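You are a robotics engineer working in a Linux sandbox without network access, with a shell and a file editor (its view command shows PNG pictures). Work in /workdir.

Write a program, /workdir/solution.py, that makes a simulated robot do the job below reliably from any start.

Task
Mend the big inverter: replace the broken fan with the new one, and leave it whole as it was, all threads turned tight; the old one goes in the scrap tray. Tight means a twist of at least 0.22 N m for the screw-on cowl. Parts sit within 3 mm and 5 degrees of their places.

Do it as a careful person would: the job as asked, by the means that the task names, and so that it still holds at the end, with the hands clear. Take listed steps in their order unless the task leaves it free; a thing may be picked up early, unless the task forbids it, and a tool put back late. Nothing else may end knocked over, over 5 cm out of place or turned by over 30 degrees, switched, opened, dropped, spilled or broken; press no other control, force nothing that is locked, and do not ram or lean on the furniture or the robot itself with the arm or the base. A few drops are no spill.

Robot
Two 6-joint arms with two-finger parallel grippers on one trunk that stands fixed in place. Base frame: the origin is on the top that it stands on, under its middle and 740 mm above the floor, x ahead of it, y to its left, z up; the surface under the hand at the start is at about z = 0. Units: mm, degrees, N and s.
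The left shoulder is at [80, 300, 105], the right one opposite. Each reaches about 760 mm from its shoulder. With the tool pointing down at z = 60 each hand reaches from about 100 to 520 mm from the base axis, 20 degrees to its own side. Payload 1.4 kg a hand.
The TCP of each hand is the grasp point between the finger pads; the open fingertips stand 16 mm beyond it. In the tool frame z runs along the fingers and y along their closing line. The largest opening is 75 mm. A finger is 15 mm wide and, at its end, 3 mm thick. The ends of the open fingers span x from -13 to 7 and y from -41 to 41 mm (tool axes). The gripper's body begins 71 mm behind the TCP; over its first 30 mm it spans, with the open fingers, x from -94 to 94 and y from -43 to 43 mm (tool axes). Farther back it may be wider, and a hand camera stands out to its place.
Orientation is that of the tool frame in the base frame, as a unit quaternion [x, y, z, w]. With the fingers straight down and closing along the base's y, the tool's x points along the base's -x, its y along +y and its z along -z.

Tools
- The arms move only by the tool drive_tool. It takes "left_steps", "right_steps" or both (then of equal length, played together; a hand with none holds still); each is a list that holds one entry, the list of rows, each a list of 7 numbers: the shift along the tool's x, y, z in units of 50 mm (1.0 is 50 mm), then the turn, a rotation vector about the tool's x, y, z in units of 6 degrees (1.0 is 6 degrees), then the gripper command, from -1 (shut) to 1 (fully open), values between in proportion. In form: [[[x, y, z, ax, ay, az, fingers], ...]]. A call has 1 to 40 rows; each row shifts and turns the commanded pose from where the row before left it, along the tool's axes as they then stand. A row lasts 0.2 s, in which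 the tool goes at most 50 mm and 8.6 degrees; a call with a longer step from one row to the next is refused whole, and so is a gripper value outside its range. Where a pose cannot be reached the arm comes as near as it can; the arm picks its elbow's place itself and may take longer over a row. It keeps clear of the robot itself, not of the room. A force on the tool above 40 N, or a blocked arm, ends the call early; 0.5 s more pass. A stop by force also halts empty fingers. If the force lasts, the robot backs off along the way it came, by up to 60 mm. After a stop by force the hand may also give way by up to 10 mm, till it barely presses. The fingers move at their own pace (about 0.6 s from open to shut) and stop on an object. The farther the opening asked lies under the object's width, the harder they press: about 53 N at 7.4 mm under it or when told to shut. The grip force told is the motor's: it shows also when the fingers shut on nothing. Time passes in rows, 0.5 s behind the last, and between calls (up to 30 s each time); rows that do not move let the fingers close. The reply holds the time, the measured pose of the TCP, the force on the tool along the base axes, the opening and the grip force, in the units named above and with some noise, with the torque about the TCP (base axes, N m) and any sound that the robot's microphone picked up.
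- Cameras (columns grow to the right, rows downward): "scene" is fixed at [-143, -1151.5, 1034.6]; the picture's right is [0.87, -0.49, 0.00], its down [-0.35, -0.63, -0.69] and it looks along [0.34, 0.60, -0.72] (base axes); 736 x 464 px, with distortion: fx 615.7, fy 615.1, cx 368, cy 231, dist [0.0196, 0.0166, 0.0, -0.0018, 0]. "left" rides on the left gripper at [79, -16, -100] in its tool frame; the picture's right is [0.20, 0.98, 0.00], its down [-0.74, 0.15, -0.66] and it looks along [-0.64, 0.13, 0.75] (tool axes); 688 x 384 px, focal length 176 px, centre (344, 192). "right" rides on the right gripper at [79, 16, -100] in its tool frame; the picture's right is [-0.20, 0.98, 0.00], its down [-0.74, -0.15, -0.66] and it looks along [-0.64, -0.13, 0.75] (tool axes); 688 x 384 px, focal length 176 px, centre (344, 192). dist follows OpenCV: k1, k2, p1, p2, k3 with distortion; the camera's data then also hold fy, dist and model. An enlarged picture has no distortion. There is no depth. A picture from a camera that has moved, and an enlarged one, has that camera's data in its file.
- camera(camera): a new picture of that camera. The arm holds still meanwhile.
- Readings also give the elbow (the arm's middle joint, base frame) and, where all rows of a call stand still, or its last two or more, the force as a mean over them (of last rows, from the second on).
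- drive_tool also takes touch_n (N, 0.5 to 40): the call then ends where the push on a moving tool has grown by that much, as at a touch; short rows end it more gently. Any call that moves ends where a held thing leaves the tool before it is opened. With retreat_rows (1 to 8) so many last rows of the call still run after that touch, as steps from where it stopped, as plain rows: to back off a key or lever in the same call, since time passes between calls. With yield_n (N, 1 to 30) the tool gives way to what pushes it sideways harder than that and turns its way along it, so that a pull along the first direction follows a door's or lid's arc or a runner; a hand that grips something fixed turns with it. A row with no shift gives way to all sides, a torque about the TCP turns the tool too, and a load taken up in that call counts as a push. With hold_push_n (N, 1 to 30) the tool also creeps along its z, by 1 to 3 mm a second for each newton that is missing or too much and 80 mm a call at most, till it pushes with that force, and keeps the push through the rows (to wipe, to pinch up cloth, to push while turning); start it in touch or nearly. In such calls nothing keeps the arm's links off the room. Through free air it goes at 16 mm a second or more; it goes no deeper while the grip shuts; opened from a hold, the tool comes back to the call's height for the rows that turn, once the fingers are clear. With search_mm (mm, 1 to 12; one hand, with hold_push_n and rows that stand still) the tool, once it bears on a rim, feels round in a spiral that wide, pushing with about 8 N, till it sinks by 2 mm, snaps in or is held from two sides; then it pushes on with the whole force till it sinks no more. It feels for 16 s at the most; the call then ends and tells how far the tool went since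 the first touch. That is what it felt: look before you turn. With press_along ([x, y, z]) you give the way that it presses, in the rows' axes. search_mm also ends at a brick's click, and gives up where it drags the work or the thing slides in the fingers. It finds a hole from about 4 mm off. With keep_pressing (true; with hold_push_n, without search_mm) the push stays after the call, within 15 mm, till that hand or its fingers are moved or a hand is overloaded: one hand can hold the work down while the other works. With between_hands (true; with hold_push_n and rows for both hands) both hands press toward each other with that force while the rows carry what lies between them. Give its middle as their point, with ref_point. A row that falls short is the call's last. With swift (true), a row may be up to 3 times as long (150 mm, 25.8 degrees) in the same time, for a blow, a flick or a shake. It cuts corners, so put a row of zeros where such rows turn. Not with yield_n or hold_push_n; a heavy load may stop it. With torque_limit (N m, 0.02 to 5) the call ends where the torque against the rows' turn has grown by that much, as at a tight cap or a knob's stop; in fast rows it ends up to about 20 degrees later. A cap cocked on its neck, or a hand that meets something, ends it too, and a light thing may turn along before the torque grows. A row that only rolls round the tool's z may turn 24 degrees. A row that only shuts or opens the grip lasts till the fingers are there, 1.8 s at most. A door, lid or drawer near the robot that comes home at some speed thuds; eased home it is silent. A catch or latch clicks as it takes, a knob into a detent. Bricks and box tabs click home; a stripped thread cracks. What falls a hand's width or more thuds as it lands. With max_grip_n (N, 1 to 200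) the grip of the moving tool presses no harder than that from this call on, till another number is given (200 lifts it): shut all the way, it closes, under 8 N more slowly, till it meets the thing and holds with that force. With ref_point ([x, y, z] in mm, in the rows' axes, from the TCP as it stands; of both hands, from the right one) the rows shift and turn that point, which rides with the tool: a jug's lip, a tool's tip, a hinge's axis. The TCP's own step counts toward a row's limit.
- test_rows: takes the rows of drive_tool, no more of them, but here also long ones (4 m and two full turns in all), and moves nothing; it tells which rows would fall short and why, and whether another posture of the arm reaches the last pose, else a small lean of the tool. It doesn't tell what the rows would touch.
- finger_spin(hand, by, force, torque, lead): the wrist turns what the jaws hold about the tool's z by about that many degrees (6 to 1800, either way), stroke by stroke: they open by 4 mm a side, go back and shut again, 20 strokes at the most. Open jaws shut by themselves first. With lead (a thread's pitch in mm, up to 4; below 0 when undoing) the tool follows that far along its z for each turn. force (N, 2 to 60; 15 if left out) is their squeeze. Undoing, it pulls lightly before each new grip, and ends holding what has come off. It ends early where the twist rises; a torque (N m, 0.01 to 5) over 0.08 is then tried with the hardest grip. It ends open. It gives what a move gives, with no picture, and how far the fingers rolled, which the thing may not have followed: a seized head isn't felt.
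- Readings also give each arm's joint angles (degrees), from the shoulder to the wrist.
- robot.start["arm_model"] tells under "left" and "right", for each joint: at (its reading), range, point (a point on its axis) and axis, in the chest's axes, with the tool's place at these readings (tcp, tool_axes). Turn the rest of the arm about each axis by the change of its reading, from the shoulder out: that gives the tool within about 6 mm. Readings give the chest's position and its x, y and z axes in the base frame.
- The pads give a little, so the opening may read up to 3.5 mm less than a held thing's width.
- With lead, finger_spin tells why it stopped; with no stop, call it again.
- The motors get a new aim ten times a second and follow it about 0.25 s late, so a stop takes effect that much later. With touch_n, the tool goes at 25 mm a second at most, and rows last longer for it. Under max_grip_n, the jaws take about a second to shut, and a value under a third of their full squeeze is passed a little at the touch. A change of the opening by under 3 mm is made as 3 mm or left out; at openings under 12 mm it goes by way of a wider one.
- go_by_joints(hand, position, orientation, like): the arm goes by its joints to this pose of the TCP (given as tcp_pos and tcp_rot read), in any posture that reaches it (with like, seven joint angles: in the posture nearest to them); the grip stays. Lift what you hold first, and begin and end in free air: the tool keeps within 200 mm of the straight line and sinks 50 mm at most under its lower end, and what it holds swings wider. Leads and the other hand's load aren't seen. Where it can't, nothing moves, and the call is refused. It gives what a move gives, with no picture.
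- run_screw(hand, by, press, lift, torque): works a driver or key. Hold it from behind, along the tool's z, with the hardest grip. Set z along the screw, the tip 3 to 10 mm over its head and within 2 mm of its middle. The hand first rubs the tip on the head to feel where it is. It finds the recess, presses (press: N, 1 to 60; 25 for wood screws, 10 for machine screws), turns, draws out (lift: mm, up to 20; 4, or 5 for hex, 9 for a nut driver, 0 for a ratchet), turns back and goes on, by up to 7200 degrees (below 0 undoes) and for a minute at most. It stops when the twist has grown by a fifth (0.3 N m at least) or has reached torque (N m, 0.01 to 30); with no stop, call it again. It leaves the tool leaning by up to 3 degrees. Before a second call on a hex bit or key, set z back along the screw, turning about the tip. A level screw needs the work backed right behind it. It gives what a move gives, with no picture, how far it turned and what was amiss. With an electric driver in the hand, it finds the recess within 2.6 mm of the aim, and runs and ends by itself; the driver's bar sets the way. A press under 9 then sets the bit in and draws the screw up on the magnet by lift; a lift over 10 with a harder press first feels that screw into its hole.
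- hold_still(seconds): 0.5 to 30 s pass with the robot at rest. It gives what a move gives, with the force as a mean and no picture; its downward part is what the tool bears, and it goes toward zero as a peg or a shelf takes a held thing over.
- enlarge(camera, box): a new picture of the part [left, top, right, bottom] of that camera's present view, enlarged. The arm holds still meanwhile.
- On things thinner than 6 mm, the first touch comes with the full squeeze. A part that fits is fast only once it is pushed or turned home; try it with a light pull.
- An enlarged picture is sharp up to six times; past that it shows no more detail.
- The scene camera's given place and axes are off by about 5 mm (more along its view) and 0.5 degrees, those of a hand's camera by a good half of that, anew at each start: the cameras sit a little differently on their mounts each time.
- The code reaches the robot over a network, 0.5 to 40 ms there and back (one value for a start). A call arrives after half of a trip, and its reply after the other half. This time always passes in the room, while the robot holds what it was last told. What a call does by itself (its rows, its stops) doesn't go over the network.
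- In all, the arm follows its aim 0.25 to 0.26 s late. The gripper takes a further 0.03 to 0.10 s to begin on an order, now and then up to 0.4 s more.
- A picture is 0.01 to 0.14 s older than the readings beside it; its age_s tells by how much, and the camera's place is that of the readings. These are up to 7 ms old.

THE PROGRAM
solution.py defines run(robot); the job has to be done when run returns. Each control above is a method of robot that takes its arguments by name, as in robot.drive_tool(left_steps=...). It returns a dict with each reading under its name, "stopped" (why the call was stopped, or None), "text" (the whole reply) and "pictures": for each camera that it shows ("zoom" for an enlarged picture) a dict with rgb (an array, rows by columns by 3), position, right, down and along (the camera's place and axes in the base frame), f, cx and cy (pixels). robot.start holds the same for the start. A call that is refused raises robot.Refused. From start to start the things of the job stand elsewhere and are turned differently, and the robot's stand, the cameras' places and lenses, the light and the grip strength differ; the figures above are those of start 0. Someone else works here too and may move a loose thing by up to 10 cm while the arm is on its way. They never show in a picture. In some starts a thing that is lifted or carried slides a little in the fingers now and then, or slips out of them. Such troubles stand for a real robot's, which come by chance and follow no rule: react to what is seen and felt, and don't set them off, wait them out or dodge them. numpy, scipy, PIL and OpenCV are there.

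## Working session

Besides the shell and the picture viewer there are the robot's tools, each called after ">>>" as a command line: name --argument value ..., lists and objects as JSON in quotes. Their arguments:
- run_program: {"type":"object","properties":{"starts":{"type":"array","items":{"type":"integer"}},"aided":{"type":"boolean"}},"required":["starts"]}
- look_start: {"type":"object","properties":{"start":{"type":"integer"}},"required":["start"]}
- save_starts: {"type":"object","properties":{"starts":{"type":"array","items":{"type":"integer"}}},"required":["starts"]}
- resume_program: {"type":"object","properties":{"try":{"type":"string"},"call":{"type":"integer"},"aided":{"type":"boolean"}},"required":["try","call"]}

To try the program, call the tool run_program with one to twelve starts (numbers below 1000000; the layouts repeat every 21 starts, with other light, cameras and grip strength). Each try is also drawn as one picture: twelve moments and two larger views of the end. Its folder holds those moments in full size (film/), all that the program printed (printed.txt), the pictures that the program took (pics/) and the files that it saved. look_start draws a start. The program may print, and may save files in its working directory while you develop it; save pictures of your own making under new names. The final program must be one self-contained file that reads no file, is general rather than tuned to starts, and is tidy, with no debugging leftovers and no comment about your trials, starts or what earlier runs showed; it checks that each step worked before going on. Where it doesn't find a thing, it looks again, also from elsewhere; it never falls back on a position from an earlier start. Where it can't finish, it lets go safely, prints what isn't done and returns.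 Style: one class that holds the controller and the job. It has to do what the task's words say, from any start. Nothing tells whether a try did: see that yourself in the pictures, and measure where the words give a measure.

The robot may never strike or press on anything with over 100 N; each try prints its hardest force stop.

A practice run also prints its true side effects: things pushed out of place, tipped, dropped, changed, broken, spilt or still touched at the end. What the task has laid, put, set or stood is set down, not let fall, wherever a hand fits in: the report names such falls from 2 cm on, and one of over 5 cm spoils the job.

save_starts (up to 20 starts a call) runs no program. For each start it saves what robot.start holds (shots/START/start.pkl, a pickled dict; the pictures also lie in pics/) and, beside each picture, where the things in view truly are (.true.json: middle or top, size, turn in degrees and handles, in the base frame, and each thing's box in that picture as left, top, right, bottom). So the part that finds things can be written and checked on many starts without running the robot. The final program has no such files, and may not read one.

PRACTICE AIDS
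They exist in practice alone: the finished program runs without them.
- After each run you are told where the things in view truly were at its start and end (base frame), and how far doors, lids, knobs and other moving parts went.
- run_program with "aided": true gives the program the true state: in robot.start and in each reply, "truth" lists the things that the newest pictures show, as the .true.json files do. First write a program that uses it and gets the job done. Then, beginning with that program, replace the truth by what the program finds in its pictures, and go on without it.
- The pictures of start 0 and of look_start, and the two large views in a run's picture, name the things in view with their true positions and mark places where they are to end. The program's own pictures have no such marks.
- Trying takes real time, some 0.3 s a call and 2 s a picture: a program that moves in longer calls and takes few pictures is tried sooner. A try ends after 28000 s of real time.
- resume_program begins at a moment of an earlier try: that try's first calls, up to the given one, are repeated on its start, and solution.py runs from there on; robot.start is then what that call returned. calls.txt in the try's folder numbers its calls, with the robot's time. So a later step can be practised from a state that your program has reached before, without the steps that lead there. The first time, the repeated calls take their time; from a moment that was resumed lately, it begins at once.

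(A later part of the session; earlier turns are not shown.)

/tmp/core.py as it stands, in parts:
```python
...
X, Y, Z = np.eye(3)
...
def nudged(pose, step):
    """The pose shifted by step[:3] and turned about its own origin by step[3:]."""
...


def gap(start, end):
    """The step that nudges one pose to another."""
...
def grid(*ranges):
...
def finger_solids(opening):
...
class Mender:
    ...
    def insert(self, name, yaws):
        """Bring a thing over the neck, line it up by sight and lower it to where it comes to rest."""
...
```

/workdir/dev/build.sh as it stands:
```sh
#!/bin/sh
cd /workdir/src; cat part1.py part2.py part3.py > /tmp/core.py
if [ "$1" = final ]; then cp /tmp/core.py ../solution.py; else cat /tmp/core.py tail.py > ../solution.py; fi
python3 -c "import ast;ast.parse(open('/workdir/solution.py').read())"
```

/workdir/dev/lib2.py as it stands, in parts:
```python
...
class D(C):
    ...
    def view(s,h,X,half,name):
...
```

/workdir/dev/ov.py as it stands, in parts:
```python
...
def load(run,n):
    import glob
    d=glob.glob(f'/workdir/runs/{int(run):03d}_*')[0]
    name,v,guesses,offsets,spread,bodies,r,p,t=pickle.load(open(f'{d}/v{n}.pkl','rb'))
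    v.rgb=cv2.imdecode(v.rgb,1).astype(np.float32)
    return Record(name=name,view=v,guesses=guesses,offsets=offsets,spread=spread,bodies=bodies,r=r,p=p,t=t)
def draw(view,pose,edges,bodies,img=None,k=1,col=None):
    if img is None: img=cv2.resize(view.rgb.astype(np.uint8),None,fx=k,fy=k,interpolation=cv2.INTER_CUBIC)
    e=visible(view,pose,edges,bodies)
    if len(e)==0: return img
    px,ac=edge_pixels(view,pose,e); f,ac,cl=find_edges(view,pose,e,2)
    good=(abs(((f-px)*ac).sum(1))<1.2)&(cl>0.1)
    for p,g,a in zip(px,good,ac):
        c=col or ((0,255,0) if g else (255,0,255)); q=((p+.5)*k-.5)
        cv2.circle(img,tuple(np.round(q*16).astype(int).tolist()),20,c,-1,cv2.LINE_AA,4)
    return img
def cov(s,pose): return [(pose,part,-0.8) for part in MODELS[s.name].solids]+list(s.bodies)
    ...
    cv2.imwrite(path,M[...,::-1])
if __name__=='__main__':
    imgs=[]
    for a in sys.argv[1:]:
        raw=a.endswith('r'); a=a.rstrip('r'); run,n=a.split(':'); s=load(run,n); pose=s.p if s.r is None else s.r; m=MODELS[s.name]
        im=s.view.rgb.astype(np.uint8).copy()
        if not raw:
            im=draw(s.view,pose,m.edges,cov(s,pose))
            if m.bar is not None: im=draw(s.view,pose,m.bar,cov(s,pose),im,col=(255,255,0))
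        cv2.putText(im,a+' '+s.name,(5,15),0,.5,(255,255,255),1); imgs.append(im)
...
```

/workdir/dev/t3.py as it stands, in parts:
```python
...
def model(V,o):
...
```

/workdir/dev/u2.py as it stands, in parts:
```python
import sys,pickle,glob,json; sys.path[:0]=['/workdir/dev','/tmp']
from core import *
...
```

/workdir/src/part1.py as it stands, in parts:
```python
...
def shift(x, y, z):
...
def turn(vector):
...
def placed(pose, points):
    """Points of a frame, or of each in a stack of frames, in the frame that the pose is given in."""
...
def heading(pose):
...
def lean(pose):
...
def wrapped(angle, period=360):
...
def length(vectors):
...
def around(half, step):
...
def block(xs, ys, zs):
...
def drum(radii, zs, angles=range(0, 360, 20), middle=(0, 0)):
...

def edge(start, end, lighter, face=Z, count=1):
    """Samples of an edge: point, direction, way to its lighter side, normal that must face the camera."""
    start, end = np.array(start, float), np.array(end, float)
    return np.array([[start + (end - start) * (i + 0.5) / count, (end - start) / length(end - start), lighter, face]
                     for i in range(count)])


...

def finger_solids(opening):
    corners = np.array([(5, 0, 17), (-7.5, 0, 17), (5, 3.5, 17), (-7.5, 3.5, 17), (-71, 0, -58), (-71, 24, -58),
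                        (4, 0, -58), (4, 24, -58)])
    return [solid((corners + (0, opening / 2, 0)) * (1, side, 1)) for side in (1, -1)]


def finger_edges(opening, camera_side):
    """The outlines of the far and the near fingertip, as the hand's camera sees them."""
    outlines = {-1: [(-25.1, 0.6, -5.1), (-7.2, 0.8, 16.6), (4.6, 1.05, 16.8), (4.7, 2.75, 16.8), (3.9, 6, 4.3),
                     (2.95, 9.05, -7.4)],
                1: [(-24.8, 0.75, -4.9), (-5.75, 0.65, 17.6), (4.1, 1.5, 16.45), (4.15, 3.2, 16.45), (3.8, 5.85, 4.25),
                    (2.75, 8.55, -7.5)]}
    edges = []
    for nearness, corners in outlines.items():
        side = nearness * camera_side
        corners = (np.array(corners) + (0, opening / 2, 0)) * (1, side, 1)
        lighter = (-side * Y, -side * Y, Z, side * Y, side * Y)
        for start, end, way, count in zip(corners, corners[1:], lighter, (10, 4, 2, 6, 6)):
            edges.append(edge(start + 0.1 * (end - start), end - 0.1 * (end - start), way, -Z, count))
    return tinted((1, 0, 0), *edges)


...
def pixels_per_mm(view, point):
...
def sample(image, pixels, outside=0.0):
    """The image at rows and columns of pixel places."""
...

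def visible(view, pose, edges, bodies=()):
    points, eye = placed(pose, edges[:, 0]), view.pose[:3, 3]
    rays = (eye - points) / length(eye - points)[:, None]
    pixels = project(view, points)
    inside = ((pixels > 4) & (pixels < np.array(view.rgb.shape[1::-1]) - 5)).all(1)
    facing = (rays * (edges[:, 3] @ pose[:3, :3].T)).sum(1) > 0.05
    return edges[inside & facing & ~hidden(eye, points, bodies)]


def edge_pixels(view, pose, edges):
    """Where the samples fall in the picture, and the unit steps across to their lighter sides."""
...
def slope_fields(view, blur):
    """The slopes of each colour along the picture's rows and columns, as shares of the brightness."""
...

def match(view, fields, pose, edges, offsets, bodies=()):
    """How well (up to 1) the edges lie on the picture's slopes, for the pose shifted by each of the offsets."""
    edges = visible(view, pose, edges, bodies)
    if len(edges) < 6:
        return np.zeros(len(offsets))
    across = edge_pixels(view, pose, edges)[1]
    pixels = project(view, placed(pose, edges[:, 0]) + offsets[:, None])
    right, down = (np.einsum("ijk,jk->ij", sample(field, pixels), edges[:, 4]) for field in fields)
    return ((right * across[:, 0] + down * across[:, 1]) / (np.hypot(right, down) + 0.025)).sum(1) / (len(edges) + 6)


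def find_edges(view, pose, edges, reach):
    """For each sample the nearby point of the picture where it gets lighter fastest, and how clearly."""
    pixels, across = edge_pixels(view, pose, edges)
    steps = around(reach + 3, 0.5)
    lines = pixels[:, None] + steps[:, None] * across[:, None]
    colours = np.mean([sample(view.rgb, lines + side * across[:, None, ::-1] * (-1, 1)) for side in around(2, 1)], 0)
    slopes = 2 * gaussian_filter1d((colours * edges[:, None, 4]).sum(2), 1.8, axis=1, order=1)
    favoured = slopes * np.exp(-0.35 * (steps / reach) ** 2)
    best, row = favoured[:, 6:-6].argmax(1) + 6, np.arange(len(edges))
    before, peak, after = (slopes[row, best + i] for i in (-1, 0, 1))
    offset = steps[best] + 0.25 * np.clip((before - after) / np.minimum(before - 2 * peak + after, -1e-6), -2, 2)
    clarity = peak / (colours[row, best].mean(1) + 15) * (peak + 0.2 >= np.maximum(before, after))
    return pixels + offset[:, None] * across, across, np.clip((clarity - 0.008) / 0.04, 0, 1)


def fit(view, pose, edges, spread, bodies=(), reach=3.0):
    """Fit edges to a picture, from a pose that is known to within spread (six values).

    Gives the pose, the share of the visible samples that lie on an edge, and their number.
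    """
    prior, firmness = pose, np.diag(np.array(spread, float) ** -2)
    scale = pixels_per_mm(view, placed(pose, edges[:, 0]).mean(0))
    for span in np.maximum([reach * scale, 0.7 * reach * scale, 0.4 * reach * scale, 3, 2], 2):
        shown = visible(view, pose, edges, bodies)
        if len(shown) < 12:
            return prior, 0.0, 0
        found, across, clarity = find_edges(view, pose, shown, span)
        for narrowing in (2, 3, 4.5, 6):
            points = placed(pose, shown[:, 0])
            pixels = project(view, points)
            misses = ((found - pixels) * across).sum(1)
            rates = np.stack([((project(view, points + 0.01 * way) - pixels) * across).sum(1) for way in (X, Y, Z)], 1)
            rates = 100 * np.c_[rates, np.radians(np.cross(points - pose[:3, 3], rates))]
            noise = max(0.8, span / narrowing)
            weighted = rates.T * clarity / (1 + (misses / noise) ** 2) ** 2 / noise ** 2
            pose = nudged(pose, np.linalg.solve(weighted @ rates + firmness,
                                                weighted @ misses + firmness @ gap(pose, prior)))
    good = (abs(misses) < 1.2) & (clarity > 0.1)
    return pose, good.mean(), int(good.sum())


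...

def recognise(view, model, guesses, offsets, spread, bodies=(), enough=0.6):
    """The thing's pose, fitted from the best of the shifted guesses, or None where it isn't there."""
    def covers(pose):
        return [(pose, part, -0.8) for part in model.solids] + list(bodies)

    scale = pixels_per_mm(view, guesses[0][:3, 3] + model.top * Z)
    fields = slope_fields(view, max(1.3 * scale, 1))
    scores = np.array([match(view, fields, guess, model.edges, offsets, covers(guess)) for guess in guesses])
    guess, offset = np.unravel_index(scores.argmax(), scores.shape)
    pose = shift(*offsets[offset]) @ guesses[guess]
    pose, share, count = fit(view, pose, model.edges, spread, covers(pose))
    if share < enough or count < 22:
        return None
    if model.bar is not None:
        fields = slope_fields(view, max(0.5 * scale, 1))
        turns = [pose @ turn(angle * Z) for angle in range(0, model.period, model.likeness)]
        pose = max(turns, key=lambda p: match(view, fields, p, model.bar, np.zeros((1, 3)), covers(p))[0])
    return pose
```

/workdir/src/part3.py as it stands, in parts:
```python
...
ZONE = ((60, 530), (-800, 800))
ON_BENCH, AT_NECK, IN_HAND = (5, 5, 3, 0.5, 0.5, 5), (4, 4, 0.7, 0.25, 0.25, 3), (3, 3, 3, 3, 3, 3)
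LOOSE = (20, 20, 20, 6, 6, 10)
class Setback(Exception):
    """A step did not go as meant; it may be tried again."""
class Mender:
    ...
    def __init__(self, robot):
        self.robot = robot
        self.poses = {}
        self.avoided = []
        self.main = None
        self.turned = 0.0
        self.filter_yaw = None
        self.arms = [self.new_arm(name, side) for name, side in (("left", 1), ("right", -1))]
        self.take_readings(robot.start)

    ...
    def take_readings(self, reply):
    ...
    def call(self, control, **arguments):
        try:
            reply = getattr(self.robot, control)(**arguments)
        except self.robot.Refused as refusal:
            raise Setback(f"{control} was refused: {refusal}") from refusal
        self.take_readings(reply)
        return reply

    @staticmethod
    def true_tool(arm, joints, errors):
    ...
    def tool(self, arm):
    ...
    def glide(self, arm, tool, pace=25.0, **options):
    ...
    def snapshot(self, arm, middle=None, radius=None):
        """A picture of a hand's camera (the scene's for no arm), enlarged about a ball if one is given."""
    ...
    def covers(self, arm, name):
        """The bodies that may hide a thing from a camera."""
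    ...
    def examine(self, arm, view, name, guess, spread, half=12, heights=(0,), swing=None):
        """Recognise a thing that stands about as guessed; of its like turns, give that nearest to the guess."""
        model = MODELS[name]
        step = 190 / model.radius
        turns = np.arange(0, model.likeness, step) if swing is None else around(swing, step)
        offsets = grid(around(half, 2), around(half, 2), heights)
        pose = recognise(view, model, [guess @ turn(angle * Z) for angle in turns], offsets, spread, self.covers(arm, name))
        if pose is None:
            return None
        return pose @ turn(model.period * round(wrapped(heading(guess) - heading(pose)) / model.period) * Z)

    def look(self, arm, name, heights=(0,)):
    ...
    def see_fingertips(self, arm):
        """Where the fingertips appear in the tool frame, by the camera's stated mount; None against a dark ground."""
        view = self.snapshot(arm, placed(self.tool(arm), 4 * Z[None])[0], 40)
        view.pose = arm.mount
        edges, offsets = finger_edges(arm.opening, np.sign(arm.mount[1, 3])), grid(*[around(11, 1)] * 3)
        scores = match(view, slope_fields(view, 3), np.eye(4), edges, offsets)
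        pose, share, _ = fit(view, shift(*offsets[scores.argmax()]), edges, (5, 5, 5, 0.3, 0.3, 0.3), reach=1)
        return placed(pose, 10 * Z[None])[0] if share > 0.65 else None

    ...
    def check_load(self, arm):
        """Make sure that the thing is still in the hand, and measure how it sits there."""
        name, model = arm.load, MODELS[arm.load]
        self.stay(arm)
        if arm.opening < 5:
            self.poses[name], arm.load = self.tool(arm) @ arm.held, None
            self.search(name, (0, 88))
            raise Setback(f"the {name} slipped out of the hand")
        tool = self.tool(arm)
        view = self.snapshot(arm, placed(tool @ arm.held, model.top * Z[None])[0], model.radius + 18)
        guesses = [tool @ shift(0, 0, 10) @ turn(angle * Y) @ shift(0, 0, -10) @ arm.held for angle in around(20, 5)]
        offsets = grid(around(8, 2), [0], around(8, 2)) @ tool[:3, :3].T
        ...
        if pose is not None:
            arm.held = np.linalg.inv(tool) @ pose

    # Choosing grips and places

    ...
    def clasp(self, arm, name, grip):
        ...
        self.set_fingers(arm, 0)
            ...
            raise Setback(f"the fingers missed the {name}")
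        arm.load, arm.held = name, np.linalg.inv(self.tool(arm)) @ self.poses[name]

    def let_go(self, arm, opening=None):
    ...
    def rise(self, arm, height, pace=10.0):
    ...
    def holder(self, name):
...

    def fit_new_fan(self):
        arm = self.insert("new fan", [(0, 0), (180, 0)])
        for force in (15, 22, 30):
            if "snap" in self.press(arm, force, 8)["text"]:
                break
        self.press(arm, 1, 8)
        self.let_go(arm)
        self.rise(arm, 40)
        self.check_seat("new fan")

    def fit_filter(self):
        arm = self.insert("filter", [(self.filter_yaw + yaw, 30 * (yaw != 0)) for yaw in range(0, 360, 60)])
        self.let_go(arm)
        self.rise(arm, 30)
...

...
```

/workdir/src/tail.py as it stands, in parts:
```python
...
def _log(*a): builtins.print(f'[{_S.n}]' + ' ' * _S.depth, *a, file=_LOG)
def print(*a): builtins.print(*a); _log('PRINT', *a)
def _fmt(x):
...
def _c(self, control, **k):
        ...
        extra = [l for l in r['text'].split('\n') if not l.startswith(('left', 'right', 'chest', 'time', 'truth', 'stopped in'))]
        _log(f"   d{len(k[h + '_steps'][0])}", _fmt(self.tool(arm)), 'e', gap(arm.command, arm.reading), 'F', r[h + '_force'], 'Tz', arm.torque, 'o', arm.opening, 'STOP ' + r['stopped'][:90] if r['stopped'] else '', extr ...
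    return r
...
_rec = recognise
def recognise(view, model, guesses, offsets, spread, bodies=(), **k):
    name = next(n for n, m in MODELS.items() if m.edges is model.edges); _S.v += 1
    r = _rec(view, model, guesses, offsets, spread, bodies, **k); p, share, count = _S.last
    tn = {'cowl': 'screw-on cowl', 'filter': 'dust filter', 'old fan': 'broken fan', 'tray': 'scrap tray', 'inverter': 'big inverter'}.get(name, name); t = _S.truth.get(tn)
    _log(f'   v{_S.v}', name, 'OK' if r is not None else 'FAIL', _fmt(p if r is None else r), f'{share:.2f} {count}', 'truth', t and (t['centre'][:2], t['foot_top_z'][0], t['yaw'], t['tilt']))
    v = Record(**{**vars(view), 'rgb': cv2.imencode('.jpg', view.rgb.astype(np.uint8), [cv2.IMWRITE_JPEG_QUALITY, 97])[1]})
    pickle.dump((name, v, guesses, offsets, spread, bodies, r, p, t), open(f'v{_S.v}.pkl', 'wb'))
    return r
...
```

```bash
cd /workdir; python3 - <<'E'
import re
s=open('src/part1.py').read()
a=s.index('def edge(start'); b=s.index('def finger_solids')
new='''def edge(start, end, lighter, faces=(Z, Z), count=1):
    """Samples of an edge: point, direction, way to its lighter side, two normals that must face the camera."""
    start, end = np.array(start, float), np.array(end, float)
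    return np.array([[start + (end - start) * (i + 0.5) / count, (end - start) / length(end - start), lighter, *faces]
                     for i in range(count)])


def tinted(tint, *edges):
    """Edges with a sixth row: the weights of red, green and blue by which one side is lighter."""
    edges = np.vstack(edges)
    return np.concatenate([edges, np.tile(tint, (len(edges), 1, 1))], axis=1)


def spun(count, *edges):
    """Edges repeated evenly round z."""
    return np.vstack([np.vstack(edges) @ turn(360 * i / count * Z)[:3, :3].T for i in range(count)])


def circle(radius, z, lighter, face=Z, count=48):
    return spun(count, edge((radius, -1, z), (radius, 1, z), lighter, (face, face)))


def outline(half_x, half_y, z, outward, facing=0, step=4, corner=2):
    """A rectangle, lighter outside (outward 1) or inside (-1), of walls that face the camera (1) or not (-1)."""
    return spun(2, *[edge(out * side - along * (half - corner) + z * Z, out * side + along * (half - corner) + z * Z,
                          outward * out, (facing * out if facing else Z, Z), round(2 * (half - corner) / step))
                     for out, side, along, half in ((X, half_x, Y, half_y), (Y, half_y, X, half_x))])


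def silhouette(half, height, outward):
    """The outline of a square box against what lies behind it."""
    uprights = [edge((half, side * half, 2), (half, side * half, height - 2), outward * side * Y, (X, -side * Y), 7)
                for side in (1, -1)]
    return np.vstack([outline(half, half, height, outward, -1), outline(half, half, 0, outward, 1), spun(4, *uprights)])


def stripes(count, inner, outer, half_width, z, samples):
    return spun(count, *[edge((inner, side * half_width, z), (outer, side * half_width, z), -side * Y, count=samples)
                         for side in (1, -1)])


def bar_lines(half_x, half_y, low, high):
    """The straight edges of a grip bar, each as its own set of samples."""
    lines = [((x, -half_y, z), (x, half_y, z)) for x in (-half_x, half_x) for z in (low, high)]
    lines += [((-half_x, y, z), (half_x, y, z)) for y in (-half_y, half_y) for z in (low, high)]
    lines += [((x, y, low), (x, y, high)) for x in (-half_x, half_x) for y in (-half_y, half_y)]
    return [edge(start, end, (1, 1, 1), count=round(length(np.subtract(end, start))))[2:-2] for start, end in lines]


PALE, BROWN, RED, YELLOW, NEUTRAL = (0, 0.5, 0.5), (1.3, 0, -0.9), (1, -0.5, -0.5), (0.2, 0.8, -1), (-1, 0, 1)


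def fan_model(hue, *edges):
    hole = circle(27.9, 25, X)
    return Record(
        top=25, height=41, radius=34, period=180, likeness=90, hue=hue, bar=bar_lines(17.7, 5.7, 25, 40.7),
        edges=np.vstack([tinted(PALE, hole[abs(hole[:, 0, 1]) > 8]), *edges]),
        solids=[block((-30, 30), (-30, 30), (0, 25)), block((-18, 18), (-6, 6), (25, 41))],
        entry=86, seat=55, rest=57, hold=35.5, widths=(12, 36), grips=range(0, 360, 90), rise=50)


def inverter_model():
    body = [block((-178, -31), (-78, 78), (0, 85)), block((31, 88), (-78, 78), (0, 85)),
            block((-31, 31), (31, 78), (0, 85)), block((-31, 31), (-78, -31), (0, 85))]
    neck = [drum((46.7, 50.3), (85, 98), (a, a + 15, a + 30)) for a in range(0, 360, 30)]
    lid = outline(125, 75.2, 85, -1, 0, 10)
    lid[:, 0, 0] -= 45
    edges = tinted(RED, lid, outline(35, 35, 85, 1), circle(50.3, 98, X, -X), circle(50.3, 85, X, X),
                   circle(46.7, 98, -X, X), circle(46.7, 85, -X, -X))
    return Record(top=85, radius=70, period=360, likeness=360, hue=None, bar=[], edges=edges, solids=body + neck)


MODELS = {
    "inverter": inverter_model(),
    "cowl": Record(
        top=44, height=64, radius=55, period=180, likeness=18, hue=NEUTRAL, bar=bar_lines(23.7, 6.7, 44, 63.7),
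        edges=tinted(PALE, stripes(20, 31.5, 48.5, 2.25, 44, 3), circle(30, 44, X, Z, 20), circle(50, 44, -X, Z, 20)),
        solids=[drum([55], (0, 44)), block((-24, 24), (-7, 7), (44, 64))],
        entry=98, seat=86, rest=92, hold=55.5, widths=(14, 48), grips=range(0, 360, 90), rise=42),
    "filter": Record(
        top=19, height=34, radius=45, period=60, likeness=60, hue=NEUTRAL, bar=[],
        edges=tinted(PALE, stripes(6, 11, 39, 1.6, 19.8, 6), circle(40.9, 19, X), circle(45.1, 19, -X, -X)),
        solids=[drum([45], (0, 19)), drum([9], (19, 34))],
        entry=98, seat=85, rest=85, hold=30, widths=(17, 17), grips=range(0, 360, 30), rise=36),
    "old fan": fan_model(NEUTRAL, tinted(PALE, silhouette(30, 25, -1))),
    "new fan": fan_model((-1.5, 0, 1), tinted(BROWN, silhouette(30, 25, 1))),
    "tray": Record(
        top=30, radius=60, period=180, likeness=180, hue=(0, 1, -1), bar=[],
        edges=tinted(YELLOW, outline(70, 60, 30, -1, -1, 6, 10), outline(68, 58, 1, -1, 1, 6, 10)),
        solids=[block((-68, 68), (-58, 58), (1, 4))] + [block((s * 66, s * 68), (-58, 58), (1, 30)) for s in (1, -1)]
        + [block((-68, 68), (s * 56, s * 58), (1, 30)) for s in (1, -1)]),
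}


'''
s=s[:a]+new+s[b:]
s=s.replace('''def finger_edges(opening, camera_side):''','''def finger_shape(opening, camera_side):''')
s=s.replace('''way, -Z, count))
    return tinted((1, 0, 0), *edges)''','''way, (-Z, -Z), count))
    return Record(edges=tinted((1, 0, 0), *edges), solids=[])''')
s=s.replace('''def visible(view, pose, edges, bodies=()):
    points, eye = placed(pose, edges[:, 0]), view.pose[:3, 3]
''','''def visible(view, pose, shape, bodies=()):
    """The samples of a shape's edges that neither it nor other bodies hide."""
    edges, bodies = shape.edges, [(pose, part, -0.8) for part in shape.solids] + list(bodies)
    points, eye = placed(pose, edges[:, 0]), view.pose[:3, 3]
''')
s=s.replace("facing = (rays * (edges[:, 3] @ pose[:3, :3].T)).sum(1) > 0.05","facing = ((rays[:, None] * (edges[:, 3:5] @ pose[:3, :3].T)).sum(2) > 0.01).all(1)")
s=s.replace("def match(view, fields, pose, edges, offsets, bodies=()):","def match(view, fields, pose, shape, offsets, bodies=()):")
s=s.replace("    edges = visible(view, pose, edges, bodies)\n    if len(edges) < 6","    edges = visible(view, pose, shape, bodies)\n    if len(edges) < 6")
s=s.replace("edges[:, 4])","edges[:, 5])").replace("edges[:, None, 4]","edges[:, None, 5]")
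s=s.replace("def fit(view, pose, edges, spread, bodies=(), reach=3.0):\n    \"\"\"Fit edges to","def fit(view, pose, shape, spread, bodies=(), reach=3.0):\n    \"\"\"Fit a shape to")
s=s.replace("placed(pose, edges[:, 0]).mean(0))","placed(pose, shape.edges[:, 0]).mean(0))").replace("shown = visible(view, pose, edges, bodies)","shown = visible(view, pose, shape, bodies)")
a=s.index('def recognise(')
s=s[:a]+'''def bar_evidence(view, pose, model, bodies):
    """How clearly the picture shows lines, lighter or darker, where the grip bar has its edges."""
    total, step = 0.0, pixels_per_mm(view, pose[:3, 3] + model.top * Z) / 4
    for line in model.bar:
        shown = visible(view, pose, Record(edges=line, solids=model.solids), bodies)
        if len(shown) > 3:
            pixels, across = edge_pixels(view, pose, shown)
            grey = sample(view.rgb, pixels[:, None] + around(8, 1)[:, None] * step * across[:, None]).mean(2)
            slopes = np.median(gaussian_filter1d(np.log(grey + 10), 1.5, axis=1, order=1), axis=0)[4:-4]
            total += length(pixels[-1] - pixels[0]) * np.tanh(abs(slopes).max() / 0.02)
    return total


def recognise(view, model, guesses, offsets, spread, bodies=(), enough=0.6):
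    """The thing's pose, fitted from the best of the shifted guesses, or None where it isn't there."""
    fields = slope_fields(view, max(1.3 * pixels_per_mm(view, guesses[0][:3, 3] + model.top * Z), 1))
    scores = np.array([match(view, fields, guess, model, offsets, bodies) for guess in guesses])
    guess, offset = np.unravel_index(scores.argmax(), scores.shape)
    pose, share, count = fit(view, shift(*offsets[offset]) @ guesses[guess], model, spread, bodies)
    return pose if share >= enough and count >= 22 else None


def along_bar(view, pose, model, bodies):
    """Of the turns in which a thing's body looks alike, that which its grip bar shows."""
    turns = [pose @ turn(angle * Z) for angle in range(0, model.period, model.likeness)]
    return max(turns, key=lambda turned: bar_evidence(view, turned, model, bodies))
'''
open('src/part1.py','w').write(s)
s=open('dev/ov.py').read()
s=s.replace("def draw(view,pose,edges,bodies","def draw(view,pose,shape,bodies").replace("e=visible(view,pose,edges,bodies)","e=visible(view,pose,shape,bodies)")
s=s.replace("im=draw(s.view,pose,m.edges,cov(s,pose))","im=draw(s.view,pose,m,s.bodies)")
s=s.replace("if m.bar is not None: im=draw(s.view,pose,m.bar,cov(s,pose),im,col=(255,255,0))","if m.bar: im=draw(s.view,pose,Record(edges=tinted(PALE,*m.bar)[::2],solids=m.solids),s.bodies,im,col=(255,255,0))")
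s=s.replace("pose=s.p if s.r is None else s.r; m=MODELS[s.name]","pose=s.p if s.r is None else s.r; m=MODELS[s.name]\n        if REDO: pose=redo(s)[0]")
s=s.replace("if __name__=='__main__':","""import os; REDO=os.environ.get('REDO')
_fit=core.fit; LAST=[None]
def f2(*a,**k):
    r=_fit(*a,**k); LAST[0]=r; return r
core.fit=f2
def redo(s):
    m=MODELS[s.name]; r=recognise(s.view,m,s.guesses,s.offsets,s.spread,s.bodies); p,share,count=LAST[0]
    return along_bar(s.view,p,m,s.bodies),r is not None,share,count
if __name__=='__main__':""")
open('dev/ov.py','w').write(s)
E
cat > dev/re.py <<'E'
E
rm dev/re.py; cat > dev/rerun.py <<'E'
import sys,glob; sys.path.insert(0,'/workdir/dev')
from ov import *
names=sys.argv[1].split(',')
for run in sys.argv[2:]:
    d=glob.glob(f'/workdir/runs/{int(run):03d}_*')[0]
    for n in range(1,len(glob.glob(d+'/v*.pkl'))+1):
        s=load(run,n)
        if s.name.replace(' ','') not in names and names!=['all']: continue
        p,ok,share,count=redo(s); m=MODELS[s.name]; t=s.t
        ev=sorted([bar_evidence(s.view,p@turn(a*Z),m,s.bodies) for a in range(0,m.period,m.likeness)])[::-1][:2] if m.bar else []
        e=''
        if t: e=f"d {p[0,3]-t['centre'][0]:.1f} {p[1,3]-t['centre'][1]:.1f} {p[2,3]-t['foot_top_z'][0]:.1f} yaw {wrapped(heading(p)-t['yaw'],m.period):.1f} lean {lean(p):.1f}/{t['tilt']}"
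        print(f'{run}:{n}',s.name,'OK' if ok else 'FAIL','(was OK)' if s.r is not None and not ok else '',f'{share:.2f} {count}',e,np.round(ev))
E
dev/build.sh; python3 dev/rerun.py all 19
```

```text
19:1 cowl FAIL  0.11 16 d 122.5 344.2 -6.5 yaw -52.1 lean 0.9/0 [162. 157.]
19:2 cowl FAIL  0.07 9 d 107.6 231.3 1.5 yaw -51.6 lean 2.0/0 [131. 131.]
19:3 cowl FAIL  0.08 9 d 100.3 195.2 -0.1 yaw -54.9 lean 1.1/0 [94. 72.]
19:4 cowl OK  0.97 156 d -2.7 1.6 4.1 yaw -0.3 lean 0.2/0 [396. 163.]
19:5 cowl OK  0.88 134 d 6.6 -15.0 -7.2 yaw 1.5 lean 4.1/0 [294. 168.]
19:6 cowl OK  0.79 119 d 3.3 4.1 -0.8 yaw 1.4 lean 0.3/0 [310. 176.]
19:7 cowl OK  0.84 127 d 5.4 -6.4 -0.9 yaw 1.1 lean 0.3/0 [367. 200.]
19:8 cowl OK  0.79 107 d 0.4 -1.6 0.3 yaw 1.2 lean 0.2/0 [404. 233.]
19:9 cowl OK  0.76 115 d -0.6 -2.3 0.1 yaw 1.0 lean 0.3/0 [402. 196.]
19:10 cowl OK  0.78 114 d 0.2 -1.8 -0.3 yaw 1.0 lean 0.3/0 [376. 213.]
19:11 inverter OK  0.94 45 d 8.8 -46.4 0.5 yaw 1.2 lean 0.1/0 []
19:12 tray OK  0.99 72 d 7.1 0.5 0.2 yaw 0.6 lean 0.7/0 []
19:13 new fan OK  0.88 43 d -0.7 5.9 -1.4 yaw 1.4 lean 0.1/0 [42. 33.]
19:14 cowl OK  0.78 115 d 0.4 -2.3 -0.4 yaw 0.7 lean 0.2/0 [446. 233.]
19:15 cowl OK  0.91 124 d -0.3 -1.6 0.1 yaw 0.6 lean 0.1/0 [354. 197.]
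19:16 cowl OK  0.86 105 d -0.1 -1.8 -0.0 yaw 0.4 lean 0.1/0 [428. 335.]
19:17 cowl OK  0.77 106 d -0.1 -1.9 -0.2 yaw 1.0 lean 0.2/0 [354. 203.]
19:18 cowl OK  0.82 99 d -0.3 -1.8 0.5 yaw 0.9 lean 0.1/0 [429. 333.]
19:19 cowl OK  0.87 118 d -0.1 -2.2 0.3 yaw 1.1 lean 0.2/0 [351. 180.]
19:20 cowl OK  0.87 101 d -0.0 -1.9 -0.2 yaw 0.8 lean 0.2/0 [430. 344.]
19:21 cowl OK  0.88 119 d -0.0 -1.9 -0.5 yaw 1.1 lean 0.1/0 [351. 193.]
19:22 cowl OK  0.80 95 d -0.3 -1.6 0.3 yaw 1.3 lean 0.1/0 [430. 352.]
19:23 cowl OK  0.74 77 d 0.3 -0.7 0.9 yaw 0.7 lean 0.9/1 [382. 200.]
19:24 cowl OK  0.85 88 d 0.3 -2.1 1.8 yaw 0.4 lean 0.2/1 [398. 309.]
19:25 cowl OK  0.84 124 d 0.5 -3.2 1.2 yaw 0.4 lean 0.3/0 [453. 258.]
19:26 inverter OK  0.81 93 d 10.9 -47.0 0.7 yaw 1.4 lean 0.1/0 []
19:27 filter OK  0.86 126 d 1.2 -3.3 0.7 yaw 1.2 lean 0.2/0 []
19:28 filter OK  0.86 120 d -0.0 -2.0 0.9 yaw 1.6 lean 0.2/0 []
19:29 filter OK  0.77 87 d -0.4 -0.9 2.1 yaw 0.5 lean 0.9/1 []
19:30 filter OK  0.84 94 d -0.4 0.9 2.1 yaw 0.6 lean 0.4/0 []
19:31 filter OK  0.88 123 d -0.6 0.4 1.8 yaw 0.9 lean 0.2/0 []
19:32 inverter OK  0.79 137 d 10.7 -45.1 -0.0 yaw 1.0 lean 0.2/0 []
19:33 old fan OK  0.97 78 d 0.4 -1.3 0.9 yaw 1.3 lean 0.1/0 [440. 128.]
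19:34 old fan OK  0.91 72 d 0.8 -1.5 1.0 yaw 1.4 lean 0.1/0 [449. 140.]
19:35 old fan FAIL  0.46 37 d -2.3 -0.3 -0.9 yaw 2.6 lean 5.5/0 [358. 115.]
19:36 old fan OK  0.70 59 d 2.5 -0.3 3.5 yaw 1.5 lean 0.5/1 [375. 146.]
19:37 tray OK  0.85 41 d 3.7 -2.6 2.5 yaw 0.6 lean 0.5/0 []
19:38 old fan OK  0.69 75 d 1.8 -0.9 2.7 yaw 0.8 lean 0.4/0 [456. 125.]
19:39 new fan OK  0.90 77 d -0.7 1.9 3.5 yaw 1.3 lean 0.3/0 [460. 166.]
19:40 new fan OK  0.69 48 d 0.4 2.6 4.3 yaw 0.4 lean 1.9/1 [391. 143.]
19:41 new fan OK  0.69 48 d 1.9 -1.6 1.7 yaw 0.9 lean 1.1/1 [390. 166.]
19:42 inverter OK  0.67 71 d 11.5 -45.8 0.7 yaw 0.4 lean 0.2/0 []
19:43 inverter OK  0.79 138 d 9.7 -44.7 -0.3 yaw 1.6 lean 0.3/0 []
19:44 new fan FAIL  0.41 19 d 5.6 7.8 4.0 yaw 2.6 lean 0.1/0 [392. 153.]
19:45 inverter OK  0.81 159 d 9.5 -44.1 -0.0 yaw 1.7 lean 0.3/0 []
19:46 new fan FAIL (was OK) 0.44 19 d 5.9 5.9 3.3 yaw 1.2 lean 0.2/0 [266. 167.]
19:47 new fan OK  0.70 53 d -2.3 -1.5 7.6 yaw 1.3 lean 0.7/0 [448. 165.]
19:48 new fan OK  0.71 55 d -2.6 -2.3 8.0 yaw 1.4 lean 0.5/0 [433. 207.]
```

```bash
cd /workdir; python3 - <<'E'
s=open('src/part3.py').read()
def rep(a,b,n=1):
    global s
    assert s.count(a)>=1,a
    s=s.replace(a,b)
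rep("""        if pose is None:
            return None
        return pose @ turn(model.period""","""        if pose is None:
            return None
        pose = along_bar(view, pose, model, covers)
        return pose @ turn(model.period""")
rep("""        model = MODELS[name]
        step = 190 / model.radius""","""        model, covers = MODELS[name], self.covers(arm, name)
        step = 190 / model.radius""")
rep("offsets, spread, self.covers(arm, name))","offsets, spread, covers)")
rep("edges, offsets = finger_edges(","tips, offsets = finger_shape(")
rep("np.eye(4), edges, offsets)","np.eye(4), tips, offsets)")
rep("shift(*offsets[scores.argmax()]), edges,","shift(*offsets[scores.argmax()]), tips,")
a=s.index("        tool = self.tool(arm)\n        view = self.snapshot(arm, placed(tool @ arm.held"); b=s.index("    # Choosing grips")
s=s[:a]+'''        view = self.snapshot(arm, placed(self.tool(arm) @ arm.held, model.top * Z[None])[0], model.radius + 22)
        view.pose = nudged(arm.mount, arm.errors[9:])
        guesses = [shift(0, 0, 10) @ turn(angle * Y) @ shift(0, 0, -10) @ arm.held for angle in around(20, 4)]
        fingers = [(np.eye(4), finger, 1.5) for finger in finger_solids(arm.opening)]
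        pose = recognise(view, model, guesses, grid(around(8, 1.5), [0], around(8, 1.5)), IN_HAND, fingers, 0.5)
        if pose is not None:
            arm.held = pose

'''+s[b:]
rep("(3, 3, 3, 3, 3, 3)","(3, 0.6, 3, 0.5, 3, 1)")
rep("""        arm.load, arm.held = name, np.linalg.inv(self.tool(arm)) @ self.poses[name]
""","""        meant, found = np.linalg.inv(grip), np.linalg.inv(self.tool(arm)) @ self.poses[name]
        arm.load, arm.held = name, nudged(meant, gap(meant, found) * (1, 0, 1, 0, 1, 0))
""")
rep("""        self.take_readings(reply)
        return reply
""","""        self.take_readings(reply)
        self.snapped |= "snap" in reply.get("text", "")
        return reply
""")
rep("        self.filter_yaw = None\n","        self.filter_yaw = None\n        self.snapped = False\n")
a=s.index("    def fit_new_fan"); b=s.index("    def fit_filter")
s=s[:a]+'''    def fit_new_fan(self):
        self.snapped = False
        arm = self.insert("new fan", [(0, 0), (180, 0)])
        for force in (12, 18, 24, 30):
            if not self.snapped:
                self.glide(arm, shift(0, 0, -14) @ self.tool(arm), 1.5, touch_n=force)
        if not self.snapped:
            self.rise(arm, 50)
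            raise Setback("the new fan did not snap in")
        self.let_go(arm)
        self.rise(arm, 40)

'''+s[b:]
open('src/part3.py','w').write(s)
s=open('src/tail.py').read()
rep("def fit(view, pose, edges, spread, bodies=(), reach=3.0):\n    r = _fit(view, pose, edges,","def fit(view, pose, edges, spread, bodies=(), reach=3.0):\n    r = _fit(view, pose, edges,")
rep("def recognise(view, model, guesses, offsets, spread, bodies=(), **k):","def recognise(view, model, guesses, offsets, spread, bodies=(), *k):")
rep("spread, bodies, **k); p, share, count = _S.last","spread, bodies, *k); p, share, count = _S.last\n    T = _S.me.tool(_S.me.holder(name)) if spread is IN_HAND else np.eye(4)")
rep("_fmt(p if r is None else r), f'{share:.2f} {count}',","_fmt(T @ p), f'{share:.2f} {count}', ('slid', gap(_S.me.holder(name).held, p)) if spread is IN_HAND else '',")
rep("(name, v, guesses, offsets, spread, bodies, r, p, t)","(name, v, guesses, offsets, spread, bodies, r, p, t and {**t, 'T': T})")
rep("_log(f\"   d{len(k[h + '_steps'][0])}\"","_log(f\"   d{len(k[h + '_steps'][0])}\"")
rep("'STOP ' + r['stopped'][:90]","'STOP ' + r['stopped'][11:17] + r['stopped'][30:70]")
open('src/tail.py','w').write(s)
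E
sed -i 's/        if t: e=f"d/        if t: p=t.get("T",np.eye(4))@p\n        if t: e=f"d/' dev/rerun.py
dev/build.sh
```

```text
(no output)
```

>>> run_program --starts '[0,1,2,3]' --aided true

```text
start 0: the program ran to its end; ended at 623 s after 547 calls; force stops 0; side effects: none; picture: runs/020_start0/film.png
truly, at the start (base frame, mm): big inverter middle [292.0, -315.0, 49.0], turned -123.0 degrees; new fan middle [253.0, -46.0, 21.0], turned -151.0 degrees; screw-on cowl middle [267.0, -353.0, 118.0], turned -123.0 degrees; mend scrap top [198.0, -585.0, 4.0], turned -67.0 degrees; leaflet middle [644.0, -352.0, 203.0], turned -91.0 degrees; scrap tray middle [198.0, -585.0, 15.0], turned -67.0 degrees
truly, at the end (base frame, mm): big inverter middle [292.0, -315.0, 49.0], turned -123.0 degrees; dust filter middle [266.0, -353.0, 102.0], turned -123.0 degrees; new fan middle [267.0, -353.0, 76.0], turned 57.0 degrees; screw-on cowl middle [267.0, -353.0, 118.0], turned -109.0 degrees; broken fan middle [188.0, -565.0, 25.0], turned -157.0 degrees; mend scrap top [198.0, -585.0, 4.0], turned -67.0 degrees; scrap tray middle [198.0, -585.0, 15.0], turned -67.0 degrees; leaflet middle [644.0, -352.0, 203.0], turned -91.0 degrees
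Done: find the parts.
Done: take the cowl off.
Done: take the filter out.
Done: scrap the old fan.
Done: fit the new fan.
Done: put the filter back.
Setback: the cowl does not sit in its place.
Done: screw the cowl on tight.

start 1: the program ran to its end; ended at 586 s after 468 calls; force stops 0; side effects: none; picture: runs/020_start1/film.png
truly, at the start (base frame, mm): big inverter middle [332.0, -179.0, 49.0], turned -110.0 degrees; new fan middle [148.0, 126.0, 21.0], turned -136.0 degrees; screw-on cowl middle [317.0, -221.0, 118.0], turned -107.0 degrees; mend scrap top [344.0, -570.0, 4.0], turned -99.0 degrees; leaflet middle [655.0, -217.0, 203.0], turned -90.0 degrees; scrap tray middle [344.0, -570.0, 15.0], turned -99.0 degrees
truly, at the end (base frame, mm): big inverter middle [332.0, -179.0, 49.0], turned -110.0 degrees; screw-on cowl middle [317.0, -221.0, 118.0], turned -66.0 degrees; broken fan middle [340.0, -566.0, 25.0], turned 140.0 degrees; mend scrap top [344.0, -570.0, 4.0], turned -99.0 degrees; scrap tray middle [344.0, -570.0, 15.0], turned -99.0 degrees; leaflet middle [655.0, -217.0, 203.0], turned -90.0 degrees
Done: find the parts.
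Done: take the cowl off.
Done: take the filter out.
Done: scrap the old fan.
Setback: the right hand met something: stopped in row 12 (right hand): the held thing left the tool; the commanded pose is now the measured one.
Setback: the new fan slipped out of the hand.
Done: fit the new fan.
Done: put the filter back.
Done: screw the cowl on tight.

start 2: the program ran to its end; ended at 496 s after 469 calls; force stops 0; side effects: none; picture: runs/020_start2/film.png
truly, at the start (base frame, mm): big inverter middle [338.0, -162.0, 49.0], turned -58.0 degrees; new fan middle [451.0, 57.0, 21.0], turned 173.0 degrees; screw-on cowl middle [362.0, -200.0, 118.0], turned -58.0 degrees; mend scrap top [431.0, -522.0, 4.0], turned -104.0 degrees; scrap tray middle [431.0, -522.0, 15.0], turned -104.0 degrees; leaflet middle [650.0, -243.0, 203.0], turned -91.0 degrees
truly, at the end (base frame, mm): big inverter middle [338.0, -162.0, 49.0], turned -58.0 degrees; dust filter middle [230.0, 52.0, 17.0], turned -30.0 degrees; new fan middle [451.0, 57.0, 21.0], turned 173.0 degrees; screw-on cowl middle [253.0, -401.0, 32.0], turned -121.0 degrees; broken fan middle [453.0, -349.0, 21.0], turned -90.0 degrees; mend scrap top [431.0, -522.0, 4.0], turned -104.0 degrees; scrap tray middle [431.0, -522.0, 15.0], turned -104.0 degrees; leaflet middle [650.0, -243.0, 203.0], turned -91.0 degrees
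Done: find the parts.
Done: take the cowl off.
Done: take the filter out.
Setback: the old fan is not in the tray.
Setback: something is in the way of the old fan.
Setback: the old fan is not in the tray.
Not done: scrap the old fan, fit the new fan, put the filter back, screw the cowl on tight.

start 3: the program ran to its end; ended at 611 s after 519 calls; force stops 0; side effects: none; picture: runs/020_start3/film.png
truly, at the start (base frame, mm): big inverter middle [300.0, -354.0, 49.0], turned -75.0 degrees; new fan middle [349.0, -87.0, 21.0], turned 113.0 degrees; screw-on cowl middle [312.0, -397.0, 118.0], turned -75.0 degrees; mend scrap top [235.0, -614.0, 4.0], turned -82.0 degrees; scrap tray middle [235.0, -614.0, 15.0], turned -82.0 degrees
truly, at the end (base frame, mm): big inverter middle [300.0, -354.0, 49.0], turned -75.0 degrees; new fan middle [312.0, -397.0, 76.0], turned 105.0 degrees; screw-on cowl middle [312.0, -397.0, 118.0], turned -106.0 degrees; broken fan middle [234.0, -613.0, 25.0], turned -54.0 degrees; mend scrap top [235.0, -614.0, 4.0], turned -82.0 degrees; leaflet middle [633.0, -303.0, 203.0], turned -90.0 degrees; scrap tray middle [235.0, -614.0, 15.0], turned -82.0 degrees
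Done: find the parts.
Done: take the cowl off.
Done: take the filter out.
Done: scrap the old fan.
Done: fit the new fan.
Done: put the filter back.
Done: screw the cowl on tight.
```

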